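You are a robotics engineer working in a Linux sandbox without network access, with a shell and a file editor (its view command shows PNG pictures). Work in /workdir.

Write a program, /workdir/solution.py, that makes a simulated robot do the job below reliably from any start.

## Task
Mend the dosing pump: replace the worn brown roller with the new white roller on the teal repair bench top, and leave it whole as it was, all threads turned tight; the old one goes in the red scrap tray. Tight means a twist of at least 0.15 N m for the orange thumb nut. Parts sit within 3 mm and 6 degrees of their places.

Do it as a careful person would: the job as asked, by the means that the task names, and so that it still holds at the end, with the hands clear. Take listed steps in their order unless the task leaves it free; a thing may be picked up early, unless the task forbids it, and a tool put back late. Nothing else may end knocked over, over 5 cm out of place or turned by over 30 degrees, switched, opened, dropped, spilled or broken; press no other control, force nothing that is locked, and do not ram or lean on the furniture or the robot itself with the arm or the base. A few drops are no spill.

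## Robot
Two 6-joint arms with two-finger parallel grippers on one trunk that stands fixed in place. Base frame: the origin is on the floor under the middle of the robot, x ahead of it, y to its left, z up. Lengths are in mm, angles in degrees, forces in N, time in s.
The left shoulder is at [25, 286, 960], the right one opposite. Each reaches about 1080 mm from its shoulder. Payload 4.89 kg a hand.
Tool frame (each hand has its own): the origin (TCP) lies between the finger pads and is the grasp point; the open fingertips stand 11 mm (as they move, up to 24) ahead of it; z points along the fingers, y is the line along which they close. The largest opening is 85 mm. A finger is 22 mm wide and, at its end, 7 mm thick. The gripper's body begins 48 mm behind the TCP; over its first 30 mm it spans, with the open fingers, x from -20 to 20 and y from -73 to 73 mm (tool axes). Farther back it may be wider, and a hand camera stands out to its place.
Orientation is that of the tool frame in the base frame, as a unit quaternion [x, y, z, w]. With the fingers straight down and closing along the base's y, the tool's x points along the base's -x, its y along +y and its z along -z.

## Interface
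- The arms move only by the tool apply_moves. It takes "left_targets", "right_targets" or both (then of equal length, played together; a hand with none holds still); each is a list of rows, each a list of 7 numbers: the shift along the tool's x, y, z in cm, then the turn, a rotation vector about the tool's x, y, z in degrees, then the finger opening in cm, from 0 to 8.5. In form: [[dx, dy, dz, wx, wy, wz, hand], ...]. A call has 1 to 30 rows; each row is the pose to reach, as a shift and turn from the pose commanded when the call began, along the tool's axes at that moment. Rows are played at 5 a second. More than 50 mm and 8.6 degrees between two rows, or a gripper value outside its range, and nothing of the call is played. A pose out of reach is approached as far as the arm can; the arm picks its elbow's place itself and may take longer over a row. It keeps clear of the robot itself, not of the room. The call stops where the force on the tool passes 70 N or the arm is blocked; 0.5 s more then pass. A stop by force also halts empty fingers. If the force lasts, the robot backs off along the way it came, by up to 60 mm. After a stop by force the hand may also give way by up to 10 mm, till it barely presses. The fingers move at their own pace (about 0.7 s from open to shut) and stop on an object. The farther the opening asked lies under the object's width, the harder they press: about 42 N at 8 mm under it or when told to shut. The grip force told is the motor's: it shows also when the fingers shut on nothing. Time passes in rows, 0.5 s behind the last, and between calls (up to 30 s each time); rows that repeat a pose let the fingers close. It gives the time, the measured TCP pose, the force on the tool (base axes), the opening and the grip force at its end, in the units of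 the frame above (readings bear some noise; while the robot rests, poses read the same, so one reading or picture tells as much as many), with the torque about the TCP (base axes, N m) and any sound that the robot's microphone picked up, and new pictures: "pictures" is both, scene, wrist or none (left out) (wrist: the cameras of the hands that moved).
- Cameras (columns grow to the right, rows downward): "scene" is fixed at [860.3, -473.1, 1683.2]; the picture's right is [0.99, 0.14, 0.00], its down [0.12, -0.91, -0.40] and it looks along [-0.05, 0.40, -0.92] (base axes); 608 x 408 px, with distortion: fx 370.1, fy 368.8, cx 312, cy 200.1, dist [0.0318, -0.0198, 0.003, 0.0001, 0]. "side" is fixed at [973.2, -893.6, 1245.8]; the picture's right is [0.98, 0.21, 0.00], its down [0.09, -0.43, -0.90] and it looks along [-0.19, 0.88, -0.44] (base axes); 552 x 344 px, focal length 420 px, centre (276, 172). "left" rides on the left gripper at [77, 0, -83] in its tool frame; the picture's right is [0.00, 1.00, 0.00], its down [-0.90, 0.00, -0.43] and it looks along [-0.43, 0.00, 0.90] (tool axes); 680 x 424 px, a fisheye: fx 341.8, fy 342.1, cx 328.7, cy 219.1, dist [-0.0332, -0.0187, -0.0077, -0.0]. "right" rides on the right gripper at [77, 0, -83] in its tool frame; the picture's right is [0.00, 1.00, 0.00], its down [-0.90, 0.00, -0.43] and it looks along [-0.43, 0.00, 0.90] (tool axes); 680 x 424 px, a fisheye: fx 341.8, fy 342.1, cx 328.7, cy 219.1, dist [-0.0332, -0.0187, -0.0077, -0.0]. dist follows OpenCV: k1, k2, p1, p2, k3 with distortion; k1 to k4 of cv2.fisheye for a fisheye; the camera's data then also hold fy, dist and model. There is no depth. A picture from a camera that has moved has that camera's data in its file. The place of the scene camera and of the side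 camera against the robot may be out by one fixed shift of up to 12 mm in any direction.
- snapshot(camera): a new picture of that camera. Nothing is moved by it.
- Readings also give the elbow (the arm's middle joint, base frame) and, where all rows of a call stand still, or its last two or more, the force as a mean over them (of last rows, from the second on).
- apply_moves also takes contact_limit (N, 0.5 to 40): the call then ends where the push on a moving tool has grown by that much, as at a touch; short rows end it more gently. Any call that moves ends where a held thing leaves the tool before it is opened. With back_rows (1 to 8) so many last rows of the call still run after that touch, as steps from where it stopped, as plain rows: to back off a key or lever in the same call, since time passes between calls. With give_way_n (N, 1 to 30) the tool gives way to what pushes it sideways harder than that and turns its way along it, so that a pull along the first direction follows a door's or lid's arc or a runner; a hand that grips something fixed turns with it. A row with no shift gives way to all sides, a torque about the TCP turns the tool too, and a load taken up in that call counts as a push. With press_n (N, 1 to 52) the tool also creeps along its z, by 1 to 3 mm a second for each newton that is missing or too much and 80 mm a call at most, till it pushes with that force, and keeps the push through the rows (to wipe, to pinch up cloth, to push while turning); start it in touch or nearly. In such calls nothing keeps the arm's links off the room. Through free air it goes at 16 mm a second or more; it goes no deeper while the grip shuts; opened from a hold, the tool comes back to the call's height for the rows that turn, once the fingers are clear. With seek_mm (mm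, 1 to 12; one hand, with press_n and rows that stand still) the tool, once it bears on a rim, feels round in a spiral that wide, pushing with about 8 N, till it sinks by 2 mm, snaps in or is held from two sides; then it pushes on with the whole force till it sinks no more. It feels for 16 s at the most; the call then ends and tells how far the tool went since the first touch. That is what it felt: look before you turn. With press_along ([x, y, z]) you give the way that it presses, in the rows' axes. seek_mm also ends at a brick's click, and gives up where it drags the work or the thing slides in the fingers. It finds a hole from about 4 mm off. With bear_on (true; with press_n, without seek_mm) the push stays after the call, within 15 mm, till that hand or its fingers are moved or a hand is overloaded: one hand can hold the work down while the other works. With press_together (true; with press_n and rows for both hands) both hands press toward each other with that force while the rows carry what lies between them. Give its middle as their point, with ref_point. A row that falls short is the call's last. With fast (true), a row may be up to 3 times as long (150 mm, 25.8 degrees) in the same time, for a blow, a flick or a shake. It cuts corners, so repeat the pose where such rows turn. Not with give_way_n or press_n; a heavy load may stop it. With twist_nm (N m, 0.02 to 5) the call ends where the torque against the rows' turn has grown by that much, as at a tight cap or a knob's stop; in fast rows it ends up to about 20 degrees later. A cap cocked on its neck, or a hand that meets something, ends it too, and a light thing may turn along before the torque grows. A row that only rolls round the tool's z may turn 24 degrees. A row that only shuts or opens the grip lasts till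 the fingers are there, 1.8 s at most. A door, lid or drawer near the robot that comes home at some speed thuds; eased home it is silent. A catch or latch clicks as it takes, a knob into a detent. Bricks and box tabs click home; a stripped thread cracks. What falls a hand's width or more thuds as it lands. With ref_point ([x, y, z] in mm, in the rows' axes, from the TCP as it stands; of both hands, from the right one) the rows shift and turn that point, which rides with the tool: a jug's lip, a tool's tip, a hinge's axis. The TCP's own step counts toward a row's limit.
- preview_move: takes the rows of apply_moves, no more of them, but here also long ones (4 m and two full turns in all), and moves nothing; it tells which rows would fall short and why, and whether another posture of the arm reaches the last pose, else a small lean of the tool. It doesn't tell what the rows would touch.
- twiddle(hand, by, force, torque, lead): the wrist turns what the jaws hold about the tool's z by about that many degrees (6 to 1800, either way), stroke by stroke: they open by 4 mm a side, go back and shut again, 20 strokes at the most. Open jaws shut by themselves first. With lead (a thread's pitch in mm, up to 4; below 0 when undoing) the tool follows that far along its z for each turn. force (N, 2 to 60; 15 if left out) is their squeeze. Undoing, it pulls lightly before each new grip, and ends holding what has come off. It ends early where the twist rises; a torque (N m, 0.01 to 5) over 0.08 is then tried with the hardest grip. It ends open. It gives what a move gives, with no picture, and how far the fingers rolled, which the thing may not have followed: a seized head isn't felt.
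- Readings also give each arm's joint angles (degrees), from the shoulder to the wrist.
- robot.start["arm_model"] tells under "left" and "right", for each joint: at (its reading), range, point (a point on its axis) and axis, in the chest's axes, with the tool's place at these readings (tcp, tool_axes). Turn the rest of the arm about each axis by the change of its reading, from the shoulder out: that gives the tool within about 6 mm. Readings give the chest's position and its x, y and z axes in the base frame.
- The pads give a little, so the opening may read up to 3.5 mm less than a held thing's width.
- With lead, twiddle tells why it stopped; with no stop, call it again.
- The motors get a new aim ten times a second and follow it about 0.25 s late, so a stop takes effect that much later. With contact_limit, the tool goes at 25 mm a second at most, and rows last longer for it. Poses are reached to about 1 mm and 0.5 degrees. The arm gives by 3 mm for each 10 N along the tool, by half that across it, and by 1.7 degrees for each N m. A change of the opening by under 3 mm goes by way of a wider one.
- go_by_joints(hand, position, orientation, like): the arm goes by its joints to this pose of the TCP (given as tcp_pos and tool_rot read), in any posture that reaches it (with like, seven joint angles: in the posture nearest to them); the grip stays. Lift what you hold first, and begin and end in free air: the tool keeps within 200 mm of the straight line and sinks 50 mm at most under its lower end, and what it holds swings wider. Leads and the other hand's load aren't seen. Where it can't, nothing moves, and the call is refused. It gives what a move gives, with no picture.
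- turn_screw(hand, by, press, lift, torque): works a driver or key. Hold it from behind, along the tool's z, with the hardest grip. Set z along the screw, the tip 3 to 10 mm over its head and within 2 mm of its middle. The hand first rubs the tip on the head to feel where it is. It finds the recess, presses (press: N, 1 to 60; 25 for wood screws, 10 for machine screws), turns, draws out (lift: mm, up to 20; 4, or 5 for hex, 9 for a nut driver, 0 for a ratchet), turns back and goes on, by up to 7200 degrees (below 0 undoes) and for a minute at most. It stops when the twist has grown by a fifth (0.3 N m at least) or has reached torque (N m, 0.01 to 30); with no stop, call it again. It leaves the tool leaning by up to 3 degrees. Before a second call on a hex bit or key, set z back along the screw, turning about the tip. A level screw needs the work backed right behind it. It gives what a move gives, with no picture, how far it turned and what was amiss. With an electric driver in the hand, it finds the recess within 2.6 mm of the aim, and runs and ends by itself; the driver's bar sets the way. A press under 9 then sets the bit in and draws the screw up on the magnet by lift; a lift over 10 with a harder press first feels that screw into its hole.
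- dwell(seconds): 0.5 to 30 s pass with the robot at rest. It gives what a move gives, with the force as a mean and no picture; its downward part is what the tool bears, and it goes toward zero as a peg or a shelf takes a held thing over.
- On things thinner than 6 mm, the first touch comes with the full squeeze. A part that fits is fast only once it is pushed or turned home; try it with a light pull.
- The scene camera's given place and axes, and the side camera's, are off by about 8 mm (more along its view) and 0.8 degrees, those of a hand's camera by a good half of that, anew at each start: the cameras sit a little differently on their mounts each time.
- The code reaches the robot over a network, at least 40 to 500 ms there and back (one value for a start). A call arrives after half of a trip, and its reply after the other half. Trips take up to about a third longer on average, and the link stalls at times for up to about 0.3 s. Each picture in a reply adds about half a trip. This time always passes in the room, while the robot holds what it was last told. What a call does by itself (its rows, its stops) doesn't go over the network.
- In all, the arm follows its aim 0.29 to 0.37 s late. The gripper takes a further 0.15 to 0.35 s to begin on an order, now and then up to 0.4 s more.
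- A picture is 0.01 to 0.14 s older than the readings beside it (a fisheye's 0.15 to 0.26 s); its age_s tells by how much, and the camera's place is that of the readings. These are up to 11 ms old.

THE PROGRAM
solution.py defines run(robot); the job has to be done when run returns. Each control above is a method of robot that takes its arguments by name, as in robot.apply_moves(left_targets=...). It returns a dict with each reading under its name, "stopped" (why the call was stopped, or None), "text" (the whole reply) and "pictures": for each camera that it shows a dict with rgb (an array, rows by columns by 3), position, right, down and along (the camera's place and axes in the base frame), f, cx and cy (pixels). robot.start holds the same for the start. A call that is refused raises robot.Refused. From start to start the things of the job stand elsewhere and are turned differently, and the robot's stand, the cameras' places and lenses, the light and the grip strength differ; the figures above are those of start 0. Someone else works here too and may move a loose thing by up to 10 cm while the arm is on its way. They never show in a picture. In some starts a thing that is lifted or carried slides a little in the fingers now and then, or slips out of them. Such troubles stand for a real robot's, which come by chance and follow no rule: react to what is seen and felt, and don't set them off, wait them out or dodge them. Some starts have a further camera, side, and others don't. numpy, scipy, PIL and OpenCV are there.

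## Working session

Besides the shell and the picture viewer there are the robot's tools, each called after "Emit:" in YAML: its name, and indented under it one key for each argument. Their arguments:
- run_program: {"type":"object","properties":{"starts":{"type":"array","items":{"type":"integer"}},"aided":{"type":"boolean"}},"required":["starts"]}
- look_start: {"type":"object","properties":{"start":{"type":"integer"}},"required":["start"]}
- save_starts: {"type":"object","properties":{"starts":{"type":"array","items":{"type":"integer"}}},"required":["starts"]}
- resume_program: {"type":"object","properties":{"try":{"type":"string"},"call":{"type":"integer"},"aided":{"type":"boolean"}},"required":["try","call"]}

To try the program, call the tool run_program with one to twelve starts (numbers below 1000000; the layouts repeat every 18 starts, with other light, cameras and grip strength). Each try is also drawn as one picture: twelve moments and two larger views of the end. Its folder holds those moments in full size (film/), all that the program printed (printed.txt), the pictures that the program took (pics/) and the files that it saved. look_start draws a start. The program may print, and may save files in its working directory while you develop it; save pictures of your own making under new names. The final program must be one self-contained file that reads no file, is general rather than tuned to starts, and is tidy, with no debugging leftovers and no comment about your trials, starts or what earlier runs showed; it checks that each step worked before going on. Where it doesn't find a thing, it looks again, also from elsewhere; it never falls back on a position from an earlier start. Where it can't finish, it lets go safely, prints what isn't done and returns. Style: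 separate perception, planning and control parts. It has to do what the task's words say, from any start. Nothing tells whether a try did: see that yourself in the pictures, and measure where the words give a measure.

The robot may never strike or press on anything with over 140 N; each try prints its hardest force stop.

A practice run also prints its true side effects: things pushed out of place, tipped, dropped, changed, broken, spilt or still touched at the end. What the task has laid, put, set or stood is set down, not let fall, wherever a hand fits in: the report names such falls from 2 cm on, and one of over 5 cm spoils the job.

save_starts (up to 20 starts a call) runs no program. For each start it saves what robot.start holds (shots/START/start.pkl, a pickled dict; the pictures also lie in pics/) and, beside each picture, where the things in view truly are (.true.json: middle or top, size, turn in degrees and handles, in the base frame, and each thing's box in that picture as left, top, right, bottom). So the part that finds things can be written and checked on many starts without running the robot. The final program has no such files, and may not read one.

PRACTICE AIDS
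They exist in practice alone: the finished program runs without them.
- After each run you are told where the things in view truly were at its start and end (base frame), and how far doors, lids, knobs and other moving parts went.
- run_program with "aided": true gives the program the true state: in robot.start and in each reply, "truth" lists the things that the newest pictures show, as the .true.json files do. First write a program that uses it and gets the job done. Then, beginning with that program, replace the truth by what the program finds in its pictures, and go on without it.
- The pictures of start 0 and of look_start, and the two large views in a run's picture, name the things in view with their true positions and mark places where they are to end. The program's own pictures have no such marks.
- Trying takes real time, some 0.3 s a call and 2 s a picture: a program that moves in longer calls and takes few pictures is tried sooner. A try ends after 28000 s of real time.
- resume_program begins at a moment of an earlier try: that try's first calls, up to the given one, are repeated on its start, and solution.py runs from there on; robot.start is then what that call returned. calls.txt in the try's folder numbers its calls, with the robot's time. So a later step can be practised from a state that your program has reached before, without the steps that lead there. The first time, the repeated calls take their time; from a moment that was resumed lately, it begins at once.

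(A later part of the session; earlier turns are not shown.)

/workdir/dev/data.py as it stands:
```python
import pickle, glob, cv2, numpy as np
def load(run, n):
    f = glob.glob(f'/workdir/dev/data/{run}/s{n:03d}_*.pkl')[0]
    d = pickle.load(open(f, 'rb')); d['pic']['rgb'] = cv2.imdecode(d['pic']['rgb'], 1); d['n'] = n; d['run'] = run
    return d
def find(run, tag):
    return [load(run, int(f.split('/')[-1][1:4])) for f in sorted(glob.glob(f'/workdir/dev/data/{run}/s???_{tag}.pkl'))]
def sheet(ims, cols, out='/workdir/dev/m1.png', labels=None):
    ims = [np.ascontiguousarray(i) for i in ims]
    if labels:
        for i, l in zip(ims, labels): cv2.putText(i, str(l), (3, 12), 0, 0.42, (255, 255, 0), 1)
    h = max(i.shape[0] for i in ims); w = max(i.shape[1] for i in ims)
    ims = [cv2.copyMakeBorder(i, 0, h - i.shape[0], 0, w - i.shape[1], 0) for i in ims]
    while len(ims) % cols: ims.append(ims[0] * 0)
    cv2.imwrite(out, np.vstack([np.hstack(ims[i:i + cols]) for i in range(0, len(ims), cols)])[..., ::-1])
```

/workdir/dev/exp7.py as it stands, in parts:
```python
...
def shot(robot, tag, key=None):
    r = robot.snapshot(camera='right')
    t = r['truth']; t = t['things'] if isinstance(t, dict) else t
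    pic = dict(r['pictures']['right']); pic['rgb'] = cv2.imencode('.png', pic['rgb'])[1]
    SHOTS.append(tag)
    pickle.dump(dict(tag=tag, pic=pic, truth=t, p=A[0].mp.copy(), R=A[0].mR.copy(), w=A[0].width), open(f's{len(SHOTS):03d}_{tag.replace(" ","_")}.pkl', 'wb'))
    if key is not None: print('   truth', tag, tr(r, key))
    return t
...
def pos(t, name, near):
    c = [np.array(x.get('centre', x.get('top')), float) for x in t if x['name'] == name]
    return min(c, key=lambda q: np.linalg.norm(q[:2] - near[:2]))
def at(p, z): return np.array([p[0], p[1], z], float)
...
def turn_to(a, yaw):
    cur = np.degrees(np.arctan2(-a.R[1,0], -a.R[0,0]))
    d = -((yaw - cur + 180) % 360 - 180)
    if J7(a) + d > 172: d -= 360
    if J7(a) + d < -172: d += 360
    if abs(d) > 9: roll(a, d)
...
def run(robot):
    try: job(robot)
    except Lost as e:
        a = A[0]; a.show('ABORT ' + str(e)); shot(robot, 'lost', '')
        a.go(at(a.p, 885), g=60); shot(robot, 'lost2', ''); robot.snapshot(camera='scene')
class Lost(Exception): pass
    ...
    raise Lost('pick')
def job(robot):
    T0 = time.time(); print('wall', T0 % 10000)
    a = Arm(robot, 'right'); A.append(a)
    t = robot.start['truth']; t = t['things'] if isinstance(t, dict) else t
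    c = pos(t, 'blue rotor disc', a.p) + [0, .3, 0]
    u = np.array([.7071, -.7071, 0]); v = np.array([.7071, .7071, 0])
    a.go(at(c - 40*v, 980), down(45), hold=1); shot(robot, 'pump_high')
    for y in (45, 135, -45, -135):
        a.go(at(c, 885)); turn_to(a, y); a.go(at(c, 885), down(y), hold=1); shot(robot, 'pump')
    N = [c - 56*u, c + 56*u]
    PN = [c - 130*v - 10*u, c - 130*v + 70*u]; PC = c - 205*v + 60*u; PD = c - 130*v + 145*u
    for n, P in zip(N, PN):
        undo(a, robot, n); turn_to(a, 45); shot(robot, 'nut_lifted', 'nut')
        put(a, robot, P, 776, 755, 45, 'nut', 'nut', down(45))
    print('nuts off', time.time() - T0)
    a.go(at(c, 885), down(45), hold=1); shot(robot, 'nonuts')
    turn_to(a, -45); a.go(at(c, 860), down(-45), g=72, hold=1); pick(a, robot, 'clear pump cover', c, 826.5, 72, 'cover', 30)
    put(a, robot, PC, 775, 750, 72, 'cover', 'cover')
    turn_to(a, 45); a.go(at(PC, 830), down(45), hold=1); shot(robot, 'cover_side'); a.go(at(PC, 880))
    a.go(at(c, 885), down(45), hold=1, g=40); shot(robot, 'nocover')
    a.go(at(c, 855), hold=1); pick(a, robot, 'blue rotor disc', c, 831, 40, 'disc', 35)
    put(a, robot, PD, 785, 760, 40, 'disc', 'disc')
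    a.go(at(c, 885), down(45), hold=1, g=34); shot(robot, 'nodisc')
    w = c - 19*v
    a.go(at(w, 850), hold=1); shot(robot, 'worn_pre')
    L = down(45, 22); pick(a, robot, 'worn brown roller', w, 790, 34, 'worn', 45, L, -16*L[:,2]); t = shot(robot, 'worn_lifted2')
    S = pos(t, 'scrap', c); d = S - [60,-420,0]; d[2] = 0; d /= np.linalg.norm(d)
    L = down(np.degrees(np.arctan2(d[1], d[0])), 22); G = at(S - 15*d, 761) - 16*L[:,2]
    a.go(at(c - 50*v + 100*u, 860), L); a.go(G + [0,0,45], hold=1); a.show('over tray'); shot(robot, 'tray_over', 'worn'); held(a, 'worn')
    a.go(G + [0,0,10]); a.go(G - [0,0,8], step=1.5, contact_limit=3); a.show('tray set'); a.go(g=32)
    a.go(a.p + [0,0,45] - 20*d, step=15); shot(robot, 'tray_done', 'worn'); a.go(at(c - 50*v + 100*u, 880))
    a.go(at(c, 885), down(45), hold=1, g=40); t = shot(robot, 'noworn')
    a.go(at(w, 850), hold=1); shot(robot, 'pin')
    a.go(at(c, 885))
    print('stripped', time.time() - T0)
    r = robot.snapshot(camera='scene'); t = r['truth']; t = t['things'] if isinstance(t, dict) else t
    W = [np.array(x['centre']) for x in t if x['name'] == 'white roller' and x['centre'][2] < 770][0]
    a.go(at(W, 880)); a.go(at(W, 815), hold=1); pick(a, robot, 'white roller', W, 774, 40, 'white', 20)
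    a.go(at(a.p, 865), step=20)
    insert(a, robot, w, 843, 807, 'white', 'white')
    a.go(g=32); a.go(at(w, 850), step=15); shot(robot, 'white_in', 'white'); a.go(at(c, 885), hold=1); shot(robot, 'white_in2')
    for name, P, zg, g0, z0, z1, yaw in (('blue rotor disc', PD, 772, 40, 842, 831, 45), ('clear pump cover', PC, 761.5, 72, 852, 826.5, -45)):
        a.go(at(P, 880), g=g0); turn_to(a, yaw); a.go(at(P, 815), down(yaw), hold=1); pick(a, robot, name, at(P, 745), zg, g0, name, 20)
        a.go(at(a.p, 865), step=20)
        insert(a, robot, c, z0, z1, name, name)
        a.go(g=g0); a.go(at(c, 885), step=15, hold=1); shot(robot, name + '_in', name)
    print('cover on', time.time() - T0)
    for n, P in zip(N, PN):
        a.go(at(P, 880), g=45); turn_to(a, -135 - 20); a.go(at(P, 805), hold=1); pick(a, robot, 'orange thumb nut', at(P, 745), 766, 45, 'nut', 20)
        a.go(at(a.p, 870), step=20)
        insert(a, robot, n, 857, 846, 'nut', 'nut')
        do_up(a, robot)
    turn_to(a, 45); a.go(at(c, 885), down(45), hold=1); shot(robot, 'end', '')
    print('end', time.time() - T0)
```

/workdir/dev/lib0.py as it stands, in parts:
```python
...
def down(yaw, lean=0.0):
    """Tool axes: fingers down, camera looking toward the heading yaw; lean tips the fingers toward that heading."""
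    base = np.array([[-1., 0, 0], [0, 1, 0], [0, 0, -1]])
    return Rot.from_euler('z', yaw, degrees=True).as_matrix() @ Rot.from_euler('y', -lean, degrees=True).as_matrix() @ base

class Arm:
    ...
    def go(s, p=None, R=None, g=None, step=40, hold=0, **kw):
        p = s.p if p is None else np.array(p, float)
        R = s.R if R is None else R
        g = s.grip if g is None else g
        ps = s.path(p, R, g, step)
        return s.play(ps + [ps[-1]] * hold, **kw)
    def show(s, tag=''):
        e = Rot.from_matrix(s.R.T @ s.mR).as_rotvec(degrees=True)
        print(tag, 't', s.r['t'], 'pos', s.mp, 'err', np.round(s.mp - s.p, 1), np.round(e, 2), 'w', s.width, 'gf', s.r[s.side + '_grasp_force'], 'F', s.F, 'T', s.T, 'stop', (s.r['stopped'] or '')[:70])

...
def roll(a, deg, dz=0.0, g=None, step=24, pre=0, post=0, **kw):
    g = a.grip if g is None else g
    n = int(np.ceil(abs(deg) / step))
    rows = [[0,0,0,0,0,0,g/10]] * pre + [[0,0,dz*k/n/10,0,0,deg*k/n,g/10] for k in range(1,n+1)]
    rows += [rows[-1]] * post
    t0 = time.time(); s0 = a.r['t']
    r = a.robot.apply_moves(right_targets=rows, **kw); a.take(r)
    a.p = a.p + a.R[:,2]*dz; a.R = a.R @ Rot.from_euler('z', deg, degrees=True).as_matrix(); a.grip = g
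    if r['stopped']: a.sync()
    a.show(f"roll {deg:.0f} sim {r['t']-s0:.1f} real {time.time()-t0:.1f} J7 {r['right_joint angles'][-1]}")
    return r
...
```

View /workdir/dev/m1.png

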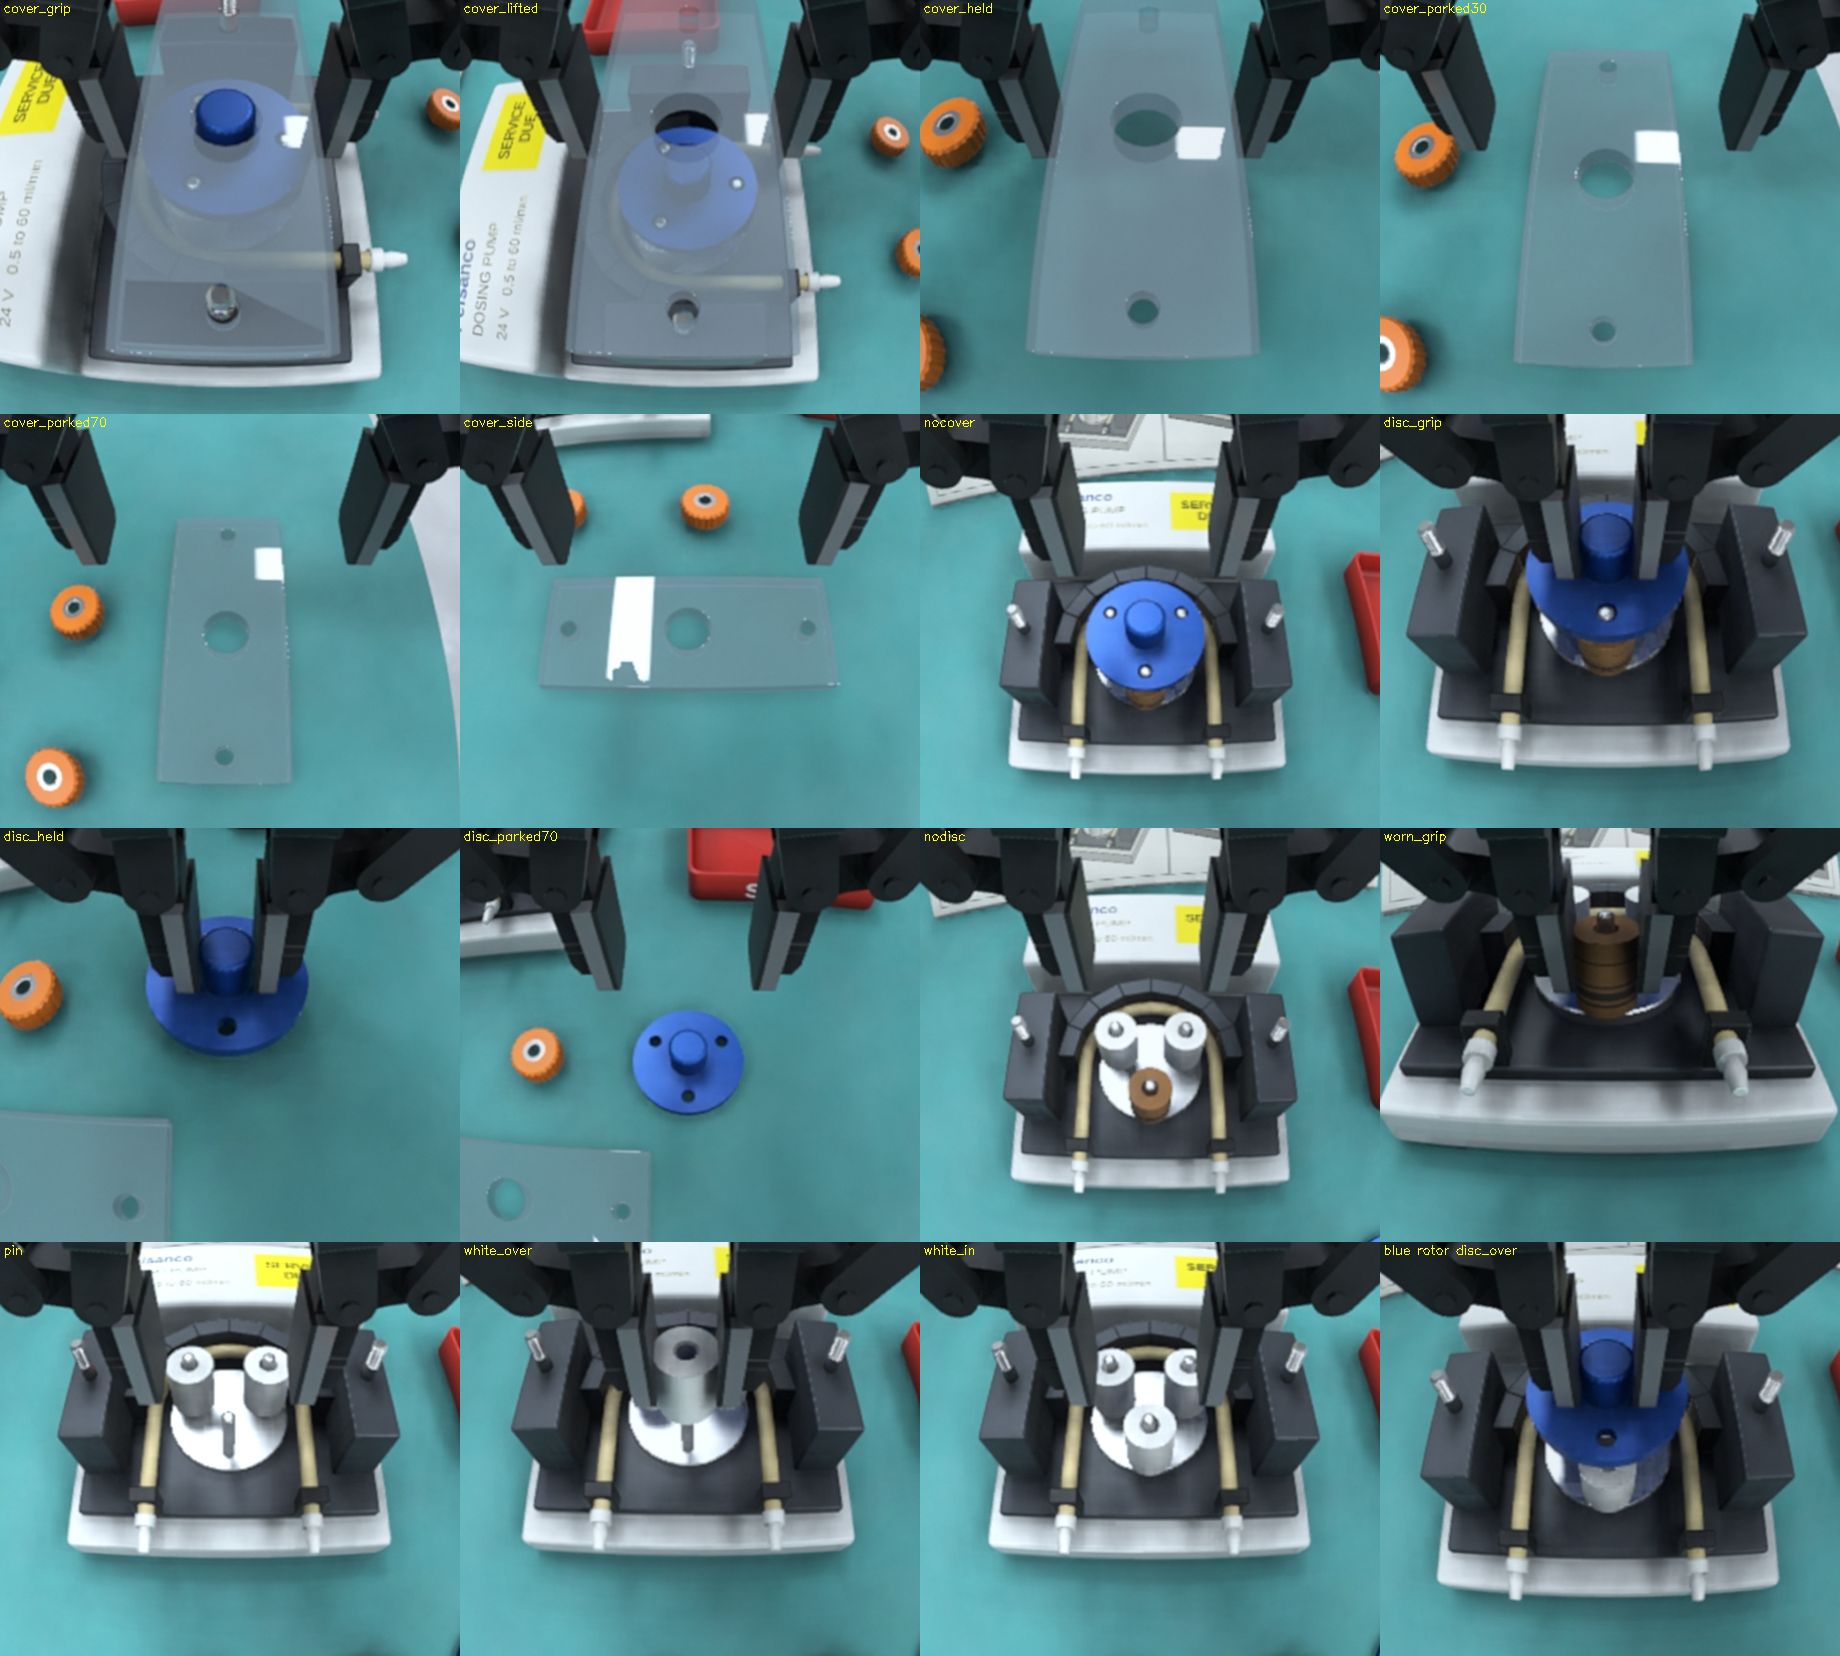

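```bash
cd /workdir; python3 - <<'E'
s=open('dev/exp7.py').read()
s=s[:s.index('def job(robot):')]+'''def job(robot):
    T0 = time.time()
    l = Arm(robot, 'left'); l.go([480, 430, 1080]); 
    a = Arm(robot, 'right'); A.append(a)
    t = robot.start['truth']; t = t['things'] if isinstance(t, dict) else t
    c = pos(t, 'blue rotor disc', a.p) + [0, .3, 0]
    W = [np.array(x['centre']) for x in t if x['name'] == 'white roller' and x['centre'][2] < 770][0]
    u = np.array([.7071, -.7071, 0]); v = np.array([.7071, .7071, 0])
    a.go(at(c - 40*v, 980), down(45), hold=1); shot(robot, 'pump_high')
    for y in (45, 135, -45, -135):
        a.go(at(c, 885)); turn_to(a, y); a.go(at(c, 885), down(y), hold=1); shot(robot, 'pump')
    turn_to(a, 45)
    def loose(t):
        q = [x for x in t if x['name'] == 'white roller' and np.linalg.norm(np.array(x['centre'][:2]) - c[:2]) > 25]
        return q[0] if q else None
    for k in range(5):
        d = W - [60,-420,0]; lean = 22 if np.hypot(d[0], d[1]) > 890 else 0
        R = down(45, lean); off = -16*R[:,2]
        a.go(at(W, 870) + off - 20*v, R, g=40); a.go(at(W, 800) + off, hold=1); q = loose(shot(robot, 'white_pre'))
        if q is None: raise Lost('unseen')
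        if np.linalg.norm(q['centre'] - W) > 3: print('EV moved', k, W, q)
        W = np.array(q['centre'])
        if q['tilt'] > 5: raise Lost('lying')
        a.go(at(W, 783) + off); q = loose(shot(robot, 'white_pre1'))
        if np.linalg.norm(q['centre'] - W) > 3: print('EV moved late', k, W, q); W = np.array(q['centre']); continue
        a.go(at(W, 758) + off, step=10, hold=1); a.go(g=0); q0 = loose(shot(robot, 'white_grip'))
        if np.linalg.norm(q0['centre'] - W) > 3: print('EV moved very late', k, W, q0)
        o0 = a.mR.T @ (q0['centre'] - a.mp)
        P = c - 150*v + (k % 2) * 60*u - 40*u
        ok = True
        for name, p, st in (('up', at(a.p, 865), 20), ('across', at(P, 865), 40), ('down', at(P, 785), 20)):
            r = a.go(p, step=st); q = loose(shot(robot, 'white_' + name))
            o = a.mR.T @ (q['centre'] - a.mp) if q else None
            if r['stopped'] or q is None or np.linalg.norm(o - o0) > 1.6 or q['tilt'] > 2 or a.width < 8:
                print('EV', k, name, 'tcp', a.mp, 'w', a.width, 'shift', None if o is None else np.round(o - o0, 1), q and (q['centre'], q['tilt']), r['stopped'], r.get('sound'))
                if o is not None: o0 = o
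            if a.width < 8: ok = False; break
        if ok:
            a.go(at(P, 760), step=2, contact_limit=3); a.go(g=40)
        a.go(at(a.p, 870), g=40); q = loose(shot(robot, 'white_left'))
        if q is None: raise Lost('unseen')
        if not ok: print('EV rest', q)
        W = np.array(q['centre'])
        if q['tilt'] > 5:
            for y in (45, 135): a.go(at(W, 830), down(y)); shot(robot, 'white_lying')
            raise Lost('lying')
    print('EV end', time.time() - T0)
'''
s=s.replace("shot(robot, 'lost', '')","shot(robot, 'lost')").replace("shot(robot, 'lost2', '')","shot(robot, 'lost2')")
open('dev/exp8.py','w').write(s)
l=open('dev/lib0.py').read().replace('''    a.show(f"roll''','''    if 0: a.show(f"roll''')
open('solution.py','w').write(l+s)
E
```

```text
(no output)
```

Emit:
run_program:
  starts: [1,2,3,5,6,7,8,9,10,11,12,13]
  aided: true

```text
start 1: the program ran to its end; ended at 129 s after 109 calls; force stops 0; side effects: none; picture: runs/008_start1/film.png
truly, at the start (base frame, mm): white roller middle [841.0, 35.0, 753.0], turned 56.0 degrees; white roller middle [881.0, -132.0, 786.0], turned -45.0 degrees; blue rotor disc middle [886.0, -151.0, 809.0], turned -45.0 degrees; clear pump cover middle [886.0, -151.0, 810.0], turned -45.0 degrees; orange thumb nut middle [846.0, -111.0, 822.0], turned -45.0 degrees; orange thumb nut middle [926.0, -190.0, 822.0], turned -45.0 degrees; worn brown roller middle [873.0, -164.0, 786.0], turned -45.0 degrees; scrap top [1056.0, -278.0, 744.0], turned -45.0 degrees
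truly, at the end (base frame, mm): white roller middle [752.0, -228.0, 753.0], turned 53.0 degrees; white roller middle [881.0, -132.0, 786.0], turned -45.0 degrees; blue rotor disc middle [886.0, -151.0, 809.0], turned -45.0 degrees; clear pump cover middle [886.0, -151.0, 810.0], turned -45.0 degrees; orange thumb nut middle [846.0, -111.0, 822.0], turned -45.0 degrees; orange thumb nut middle [926.0, -190.0, 822.0], turned -45.0 degrees; worn brown roller middle [873.0, -164.0, 786.0], turned -45.0 degrees; scrap top [1056.0, -278.0, 744.0], turned -45.0 degrees; dosing pump middle [903.0, -134.0, 783.0], turned -45.0 degrees; red scrap tray middle [1056.0, -278.0, 753.0], turned -45.0 degrees
EV end 252.3728904724121

start 2: the program ran to its end; ended at 141 s after 109 calls; force stops 0; side effects: none; picture: runs/008_start2/film.png
truly, at the start (base frame, mm): white roller middle [775.0, -103.0, 753.0], turned -55.0 degrees; white roller middle [904.0, -156.0, 786.0], turned -45.0 degrees; blue rotor disc middle [886.0, -151.0, 809.0], turned -45.0 degrees; clear pump cover middle [886.0, -151.0, 810.0], turned -45.0 degrees; orange thumb nut middle [846.0, -111.0, 822.0], turned -45.0 degrees; orange thumb nut middle [926.0, -190.0, 822.0], turned -45.0 degrees; worn brown roller middle [873.0, -164.0, 786.0], turned -45.0 degrees; scrap top [1056.0, -278.0, 744.0], turned -45.0 degrees
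truly, at the end (base frame, mm): white roller middle [752.0, -228.0, 753.0], turned -60.0 degrees; white roller middle [904.0, -156.0, 786.0], turned -45.0 degrees; white roller middle [881.0, -132.0, 786.0], turned -45.0 degrees; blue rotor disc middle [886.0, -151.0, 809.0], turned -45.0 degrees; clear pump cover middle [886.0, -151.0, 810.0], turned -45.0 degrees; orange thumb nut middle [846.0, -111.0, 822.0], turned -45.0 degrees; orange thumb nut middle [926.0, -190.0, 822.0], turned -45.0 degrees; worn brown roller middle [873.0, -164.0, 786.0], turned -45.0 degrees; scrap top [1056.0, -278.0, 744.0], turned -45.0 degrees; dosing pump middle [903.0, -134.0, 783.0], turned -45.0 degrees; red scrap tray middle [1056.0, -278.0, 753.0], turned -45.0 degrees; leaflet middle [1168.0, -56.0, 873.0], turned -53.0 degrees
EV end 262.1952862739563

start 3: the program ran to its end; ended at 124 s after 109 calls; force stops 0; side effects: none; picture: runs/008_start3/film.png
truly, at the start (base frame, mm): white roller middle [661.0, -53.0, 753.0], turned 33.0 degrees; white roller middle [904.0, -156.0, 786.0], turned -45.0 degrees; white roller middle [881.0, -132.0, 786.0], turned -45.0 degrees; blue rotor disc middle [886.0, -151.0, 809.0], turned -45.0 degrees; clear pump cover middle [886.0, -151.0, 810.0], turned -45.0 degrees; orange thumb nut middle [846.0, -111.0, 822.0], turned -45.0 degrees; orange thumb nut middle [926.0, -190.0, 822.0], turned -45.0 degrees; worn brown roller middle [873.0, -164.0, 786.0], turned -45.0 degrees; scrap top [997.0, -241.0, 744.0], turned 43.0 degrees
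truly, at the end (base frame, mm): white roller middle [752.0, -228.0, 753.0], turned 36.0 degrees; white roller middle [904.0, -156.0, 786.0], turned -45.0 degrees; white roller middle [881.0, -132.0, 786.0], turned -45.0 degrees; blue rotor disc middle [886.0, -151.0, 809.0], turned -45.0 degrees; clear pump cover middle [886.0, -151.0, 810.0], turned -45.0 degrees; orange thumb nut middle [846.0, -111.0, 822.0], turned -45.0 degrees; orange thumb nut middle [926.0, -190.0, 822.0], turned -45.0 degrees; worn brown roller middle [873.0, -164.0, 786.0], turned -45.0 degrees; scrap top [997.0, -241.0, 744.0], turned 43.0 degrees; dosing pump middle [903.0, -134.0, 783.0], turned -45.0 degrees; red scrap tray middle [997.0, -241.0, 753.0], turned 43.0 degrees; leaflet middle [1140.0, -59.0, 873.0], turned -47.0 degrees
EV end 248.40810227394104

start 5: the program ran to its end; ended at 153 s after 109 calls; force stops 0; side effects: none; picture: runs/008_start5/film.png
truly, at the start (base frame, mm): white roller middle [680.0, 11.0, 753.0], turned -110.0 degrees; white roller middle [881.0, -132.0, 786.0], turned -45.0 degrees; blue rotor disc middle [886.0, -151.0, 809.0], turned -45.0 degrees; clear pump cover middle [886.0, -151.0, 810.0], turned -45.0 degrees; orange thumb nut middle [846.0, -111.0, 822.0], turned -45.0 degrees; orange thumb nut middle [926.0, -190.0, 822.0], turned -45.0 degrees; worn brown roller middle [873.0, -164.0, 786.0], turned -45.0 degrees; scrap top [1056.0, -278.0, 744.0], turned -45.0 degrees; dosing pump middle [903.0, -134.0, 783.0], turned -45.0 degrees
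truly, at the end (base frame, mm): white roller middle [751.0, -227.0, 753.0], turned -107.0 degrees; white roller middle [881.0, -132.0, 786.0], turned -45.0 degrees; blue rotor disc middle [886.0, -151.0, 809.0], turned -45.0 degrees; clear pump cover middle [886.0, -151.0, 810.0], turned -45.0 degrees; orange thumb nut middle [846.0, -111.0, 822.0], turned -45.0 degrees; orange thumb nut middle [926.0, -190.0, 822.0], turned -45.0 degrees; worn brown roller middle [873.0, -164.0, 786.0], turned -45.0 degrees; scrap top [1056.0, -278.0, 744.0], turned -45.0 degrees; dosing pump middle [903.0, -134.0, 783.0], turned -45.0 degrees; red scrap tray middle [1056.0, -278.0, 753.0], turned -45.0 degrees
EV end 276.49749851226807

start 6: the program ran to its end; ended at 118 s after 109 calls; force stops 0; side effects: none; picture: runs/008_start6/film.png
truly, at the start (base frame, mm): white roller middle [781.0, -89.0, 753.0], turned -8.0 degrees; white roller middle [904.0, -156.0, 786.0], turned -45.0 degrees; white roller middle [881.0, -132.0, 786.0], turned -45.0 degrees; blue rotor disc middle [886.0, -151.0, 809.0], turned -45.0 degrees; clear pump cover middle [886.0, -151.0, 810.0], turned -45.0 degrees; orange thumb nut middle [846.0, -111.0, 822.0], turned -45.0 degrees; orange thumb nut middle [926.0, -190.0, 822.0], turned -45.0 degrees; worn brown roller middle [873.0, -164.0, 786.0], turned -45.0 degrees; scrap top [1056.0, -278.0, 744.0], turned -45.0 degrees
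truly, at the end (base frame, mm): white roller middle [752.0, -228.0, 753.0], turned -7.0 degrees; white roller middle [904.0, -156.0, 786.0], turned -45.0 degrees; white roller middle [881.0, -132.0, 786.0], turned -45.0 degrees; blue rotor disc middle [886.0, -151.0, 809.0], turned -45.0 degrees; clear pump cover middle [886.0, -151.0, 810.0], turned -45.0 degrees; orange thumb nut middle [846.0, -111.0, 822.0], turned -45.0 degrees; orange thumb nut middle [926.0, -190.0, 822.0], turned -45.0 degrees; worn brown roller middle [873.0, -164.0, 786.0], turned -45.0 degrees; scrap top [1056.0, -278.0, 744.0], turned -45.0 degrees; dosing pump middle [903.0, -134.0, 783.0], turned -45.0 degrees; red scrap tray middle [1056.0, -278.0, 753.0], turned -45.0 degrees
EV end 248.66536736488342

start 7: the program ran to its end; ended at 106 s after 109 calls; force stops 0; side effects: none; picture: runs/008_start7/film.png
truly, at the start (base frame, mm): white roller middle [801.0, -67.0, 753.0], turned 171.0 degrees; blue rotor disc middle [886.0, -151.0, 809.0], turned -45.0 degrees; clear pump cover middle [886.0, -151.0, 810.0], turned -45.0 degrees; orange thumb nut middle [846.0, -111.0, 822.0], turned -45.0 degrees; orange thumb nut middle [926.0, -190.0, 822.0], turned -45.0 degrees; worn brown roller middle [873.0, -164.0, 786.0], turned -45.0 degrees; scrap top [1056.0, -278.0, 744.0], turned -45.0 degrees
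truly, at the end (base frame, mm): white roller middle [752.0, -228.0, 753.0], turned -174.0 degrees; white roller middle [904.0, -156.0, 786.0], turned -45.0 degrees; white roller middle [881.0, -132.0, 786.0], turned -45.0 degrees; blue rotor disc middle [886.0, -151.0, 809.0], turned -45.0 degrees; clear pump cover middle [886.0, -151.0, 810.0], turned -45.0 degrees; orange thumb nut middle [846.0, -111.0, 822.0], turned -45.0 degrees; orange thumb nut middle [926.0, -190.0, 822.0], turned -45.0 degrees; worn brown roller middle [873.0, -164.0, 786.0], turned -45.0 degrees; scrap top [1056.0, -278.0, 744.0], turned -45.0 degrees; dosing pump middle [903.0, -134.0, 783.0], turned -45.0 degrees; red scrap tray middle [1056.0, -278.0, 753.0], turned -45.0 degrees; leaflet middle [1162.0, -42.0, 873.0], turned -53.0 degrees
EV end 258.84329986572266

start 8: the program ran to its end; ended at 155 s after 105 calls; force stops 0; side effects: none; picture: runs/008_start8/film.png
truly, at the start (base frame, mm): white roller middle [738.0, -116.0, 753.0], turned -123.0 degrees; blue rotor disc middle [886.0, -151.0, 809.0], turned -45.0 degrees; clear pump cover middle [886.0, -151.0, 810.0], turned -45.0 degrees; orange thumb nut middle [846.0, -111.0, 822.0], turned -45.0 degrees; orange thumb nut middle [926.0, -190.0, 822.0], turned -45.0 degrees; worn brown roller middle [873.0, -164.0, 786.0], turned -45.0 degrees; scrap top [1056.0, -278.0, 744.0], turned -45.0 degrees
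truly, at the end (base frame, mm): white roller middle [752.0, -228.0, 753.0], turned -135.0 degrees; white roller middle [881.0, -132.0, 786.0], turned -45.0 degrees; blue rotor disc middle [886.0, -151.0, 809.0], turned -45.0 degrees; clear pump cover middle [886.0, -151.0, 810.0], turned -45.0 degrees; orange thumb nut middle [846.0, -111.0, 822.0], turned -45.0 degrees; orange thumb nut middle [926.0, -190.0, 822.0], turned -45.0 degrees; worn brown roller middle [873.0, -164.0, 786.0], turned -45.0 degrees; scrap top [1056.0, -278.0, 744.0], turned -45.0 degrees; dosing pump middle [903.0, -134.0, 783.0], turned -45.0 degrees; red scrap tray middle [1056.0, -278.0, 753.0], turned -45.0 degrees
EV 1 across tcp [ 793.5 -269.5  866. ] w 0.2 shift [-3.6 49.2 91.8] ([762.0, -231.0, 753.0], 0) None None
EV rest {'name': 'white roller', 'centre': [762.0, -231.0, 753.0], 'size': [20.0, 19.0, 26.0], 'yaw': -134.0, 'tilt': 0, 'foot_top_z': [740.0, 766.0]}
EV end 272.19275522232056

start 9: the program ran to its end; ended at 46 s after 41 calls; force stops 0; side effects: none; picture: runs/008_start9/film.png
truly, at the start (base frame, mm): white roller middle [874.0, 19.0, 753.0], turned 30.0 degrees; white roller middle [904.0, -156.0, 786.0], turned -45.0 degrees; white roller middle [881.0, -132.0, 786.0], turned -45.0 degrees; blue rotor disc middle [886.0, -151.0, 809.0], turned -45.0 degrees; clear pump cover middle [886.0, -151.0, 810.0], turned -45.0 degrees; orange thumb nut middle [846.0, -111.0, 822.0], turned -45.0 degrees; orange thumb nut middle [926.0, -190.0, 822.0], turned -45.0 degrees; worn brown roller middle [873.0, -164.0, 786.0], turned -45.0 degrees; scrap top [1056.0, -278.0, 744.0], turned -45.0 degrees
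truly, at the end (base frame, mm): white roller middle [847.0, -30.0, 750.0], turned -64.0 degrees; white roller middle [904.0, -156.0, 786.0], turned -45.0 degrees; white roller middle [881.0, -132.0, 786.0], turned -45.0 degrees; blue rotor disc middle [886.0, -151.0, 809.0], turned -45.0 degrees; clear pump cover middle [886.0, -151.0, 810.0], turned -45.0 degrees; orange thumb nut middle [846.0, -111.0, 822.0], turned -45.0 degrees; orange thumb nut middle [926.0, -190.0, 822.0], turned -45.0 degrees; worn brown roller middle [873.0, -164.0, 786.0], turned -45.0 degrees; scrap top [1056.0, -278.0, 744.0], turned -45.0 degrees; dosing pump middle [903.0, -134.0, 783.0], turned -45.0 degrees; leaflet middle [986.0, 117.0, 873.0], turned -41.0 degrees; red scrap tray middle [1056.0, -278.0, 753.0], turned -45.0 degrees
EV 0 up tcp [869.9  15.2 865.1] w 17.8 shift [110.3  -7.5  46.7] ([820.0, -46.0, 761.0], 178) None None
EV 0 across tcp [870.1  14.8 864.9] w 0.1 shift [-24.3  -7.3  21.4] ([847.0, -30.0, 750.0], 90) stopped in row 1 (right hand): the held thing left the tool; the commanded pose is now the measured one None
EV rest {'name': 'white roller', 'centre': [847.0, -30.0, 750.0], 'size': [20.0, 19.0, 26.0], 'yaw': -64.0, 'tilt': 90, 'foot_top_z': [737.0, 762.0]}
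ABORT lying t 43.3 pos [846.9 -29.9 830.3] err [-0.1  0.1  0.3] [ 0.11 -0.04 -0.33] w 40.1 gf 0.1 F [ 0.   0.1 -0.6] T [ 0.03 -0.02 -0.01] stop

start 10: the program ran to its end; ended at 124 s after 109 calls; force stops 0; side effects: none; picture: runs/008_start10/film.png
truly, at the start (base frame, mm): white roller middle [723.0, -8.0, 753.0], turned 94.0 degrees; blue rotor disc middle [886.0, -151.0, 809.0], turned -45.0 degrees; clear pump cover middle [886.0, -151.0, 810.0], turned -45.0 degrees; orange thumb nut middle [846.0, -111.0, 822.0], turned -45.0 degrees; orange thumb nut middle [926.0, -190.0, 822.0], turned -45.0 degrees; worn brown roller middle [873.0, -164.0, 786.0], turned -45.0 degrees; scrap top [1056.0, -278.0, 744.0], turned -45.0 degrees; dosing pump middle [903.0, -134.0, 783.0], turned -45.0 degrees
truly, at the end (base frame, mm): white roller middle [752.0, -228.0, 753.0], turned 93.0 degrees; white roller middle [881.0, -132.0, 786.0], turned -45.0 degrees; blue rotor disc middle [886.0, -151.0, 809.0], turned -45.0 degrees; clear pump cover middle [886.0, -151.0, 810.0], turned -45.0 degrees; orange thumb nut middle [846.0, -111.0, 822.0], turned -45.0 degrees; orange thumb nut middle [926.0, -190.0, 822.0], turned -45.0 degrees; worn brown roller middle [873.0, -164.0, 786.0], turned -45.0 degrees; scrap top [1056.0, -278.0, 744.0], turned -45.0 degrees; dosing pump middle [903.0, -134.0, 783.0], turned -45.0 degrees; red scrap tray middle [1056.0, -278.0, 753.0], turned -45.0 degrees; leaflet middle [1160.0, -50.0, 873.0], turned -52.0 degrees
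EV end 247.83595752716064

start 11: the program ran to its end; ended at 134 s after 109 calls; force stops 0; side effects: none; picture: runs/008_start11/film.png
truly, at the start (base frame, mm): white roller middle [771.0, 64.0, 753.0], turned -110.0 degrees; white roller middle [881.0, -132.0, 786.0], turned -45.0 degrees; blue rotor disc middle [886.0, -151.0, 809.0], turned -45.0 degrees; clear pump cover middle [886.0, -151.0, 810.0], turned -45.0 degrees; orange thumb nut middle [846.0, -111.0, 822.0], turned -45.0 degrees; orange thumb nut middle [926.0, -190.0, 822.0], turned -45.0 degrees; worn brown roller middle [873.0, -164.0, 786.0], turned -45.0 degrees; scrap top [1056.0, -278.0, 744.0], turned -45.0 degrees; leaflet middle [1012.0, 146.0, 873.0], turned -50.0 degrees
truly, at the end (base frame, mm): white roller middle [751.0, -229.0, 753.0], turned -108.0 degrees; white roller middle [881.0, -132.0, 786.0], turned -45.0 degrees; blue rotor disc middle [886.0, -151.0, 809.0], turned -45.0 degrees; clear pump cover middle [886.0, -151.0, 810.0], turned -45.0 degrees; orange thumb nut middle [846.0, -111.0, 822.0], turned -45.0 degrees; orange thumb nut middle [926.0, -190.0, 822.0], turned -45.0 degrees; worn brown roller middle [873.0, -164.0, 786.0], turned -45.0 degrees; scrap top [1056.0, -278.0, 744.0], turned -45.0 degrees; dosing pump middle [903.0, -134.0, 783.0], turned -45.0 degrees; red scrap tray middle [1056.0, -278.0, 753.0], turned -45.0 degrees
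EV end 265.47314715385437

start 12: the program ran to its end; ended at 113 s after 109 calls; force stops 0; side effects: none; picture: runs/008_start12/film.png
truly, at the start (base frame, mm): white roller middle [649.0, 2.0, 753.0], turned -112.0 degrees; white roller middle [881.0, -132.0, 786.0], turned -45.0 degrees; blue rotor disc middle [886.0, -151.0, 809.0], turned -45.0 degrees; clear pump cover middle [886.0, -151.0, 810.0], turned -45.0 degrees; orange thumb nut middle [846.0, -111.0, 822.0], turned -45.0 degrees; orange thumb nut middle [926.0, -190.0, 822.0], turned -45.0 degrees; worn brown roller middle [873.0, -164.0, 786.0], turned -45.0 degrees; scrap top [1056.0, -278.0, 744.0], turned -45.0 degrees
truly, at the end (base frame, mm): white roller middle [752.0, -228.0, 753.0], turned -99.0 degrees; white roller middle [881.0, -132.0, 786.0], turned -45.0 degrees; blue rotor disc middle [886.0, -151.0, 809.0], turned -45.0 degrees; clear pump cover middle [886.0, -151.0, 810.0], turned -45.0 degrees; orange thumb nut middle [846.0, -111.0, 822.0], turned -45.0 degrees; orange thumb nut middle [926.0, -190.0, 822.0], turned -45.0 degrees; worn brown roller middle [873.0, -164.0, 786.0], turned -45.0 degrees; scrap top [1056.0, -278.0, 744.0], turned -45.0 degrees; dosing pump middle [903.0, -134.0, 783.0], turned -45.0 degrees; red scrap tray middle [1056.0, -278.0, 753.0], turned -45.0 degrees; leaflet middle [1148.0, -20.0, 873.0], turned -46.0 degrees
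EV end 243.35475182533264

start 13: the program ran to its end; ended at 109 s after 109 calls; force stops 0; side effects: none; picture: runs/008_start13/film.png
truly, at the start (base frame, mm): white roller middle [744.0, -100.0, 753.0], turned 100.0 degrees; white roller middle [904.0, -156.0, 786.0], turned -45.0 degrees; blue rotor disc middle [886.0, -151.0, 809.0], turned -45.0 degrees; clear pump cover middle [886.0, -151.0, 810.0], turned -45.0 degrees; orange thumb nut middle [846.0, -111.0, 822.0], turned -45.0 degrees; orange thumb nut middle [926.0, -190.0, 822.0], turned -45.0 degrees; worn brown roller middle [873.0, -164.0, 786.0], turned -45.0 degrees; scrap top [1056.0, -278.0, 744.0], turned -45.0 degrees
truly, at the end (base frame, mm): white roller middle [752.0, -228.0, 753.0], turned 100.0 degrees; white roller middle [904.0, -156.0, 786.0], turned -45.0 degrees; white roller middle [881.0, -132.0, 786.0], turned -45.0 degrees; blue rotor disc middle [886.0, -151.0, 809.0], turned -45.0 degrees; clear pump cover middle [886.0, -151.0, 810.0], turned -45.0 degrees; orange thumb nut middle [846.0, -111.0, 822.0], turned -45.0 degrees; orange thumb nut middle [926.0, -190.0, 822.0], turned -45.0 degrees; worn brown roller middle [873.0, -164.0, 786.0], turned -45.0 degrees; scrap top [1056.0, -278.0, 744.0], turned -45.0 degrees; dosing pump middle [903.0, -134.0, 783.0], turned -45.0 degrees; red scrap tray middle [1056.0, -278.0, 753.0], turned -45.0 degrees; leaflet middle [1142.0, -37.0, 873.0], turned -41.0 degrees
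EV end 237.97638726234436
```

```bash
cd /workdir; for d in runs/008_start*; do s=${d#runs/008_start}; mkdir -p dev/data/r8_$s; cp $d/s0*.pkl dev/data/r8_$s/; done; cd dev; ls data/r8_9 | tr '\n' ' '; python3 -c "
from data import *
import os
runs=sorted(os.listdir('data'))
D=[load(r,2) for r in runs]
sheet([d['pic']['rgb'][::-1,::-1][90:370,130:610] for d in D],4,labels=[d['run'] for d in D])
"
```

```text
s001_pump_high.pkl s002_pump.pkl s003_pump.pkl s004_pump.pkl s005_pump.pkl s006_white_pre.pkl s007_white_pre1.pkl s008_white_grip.pkl s009_white_up.pkl s010_white_across.pkl s011_white_left.pkl s012_white_lying.pkl s013_white_lying.pkl s014_lost.pkl s015_lost2.pkl 
```

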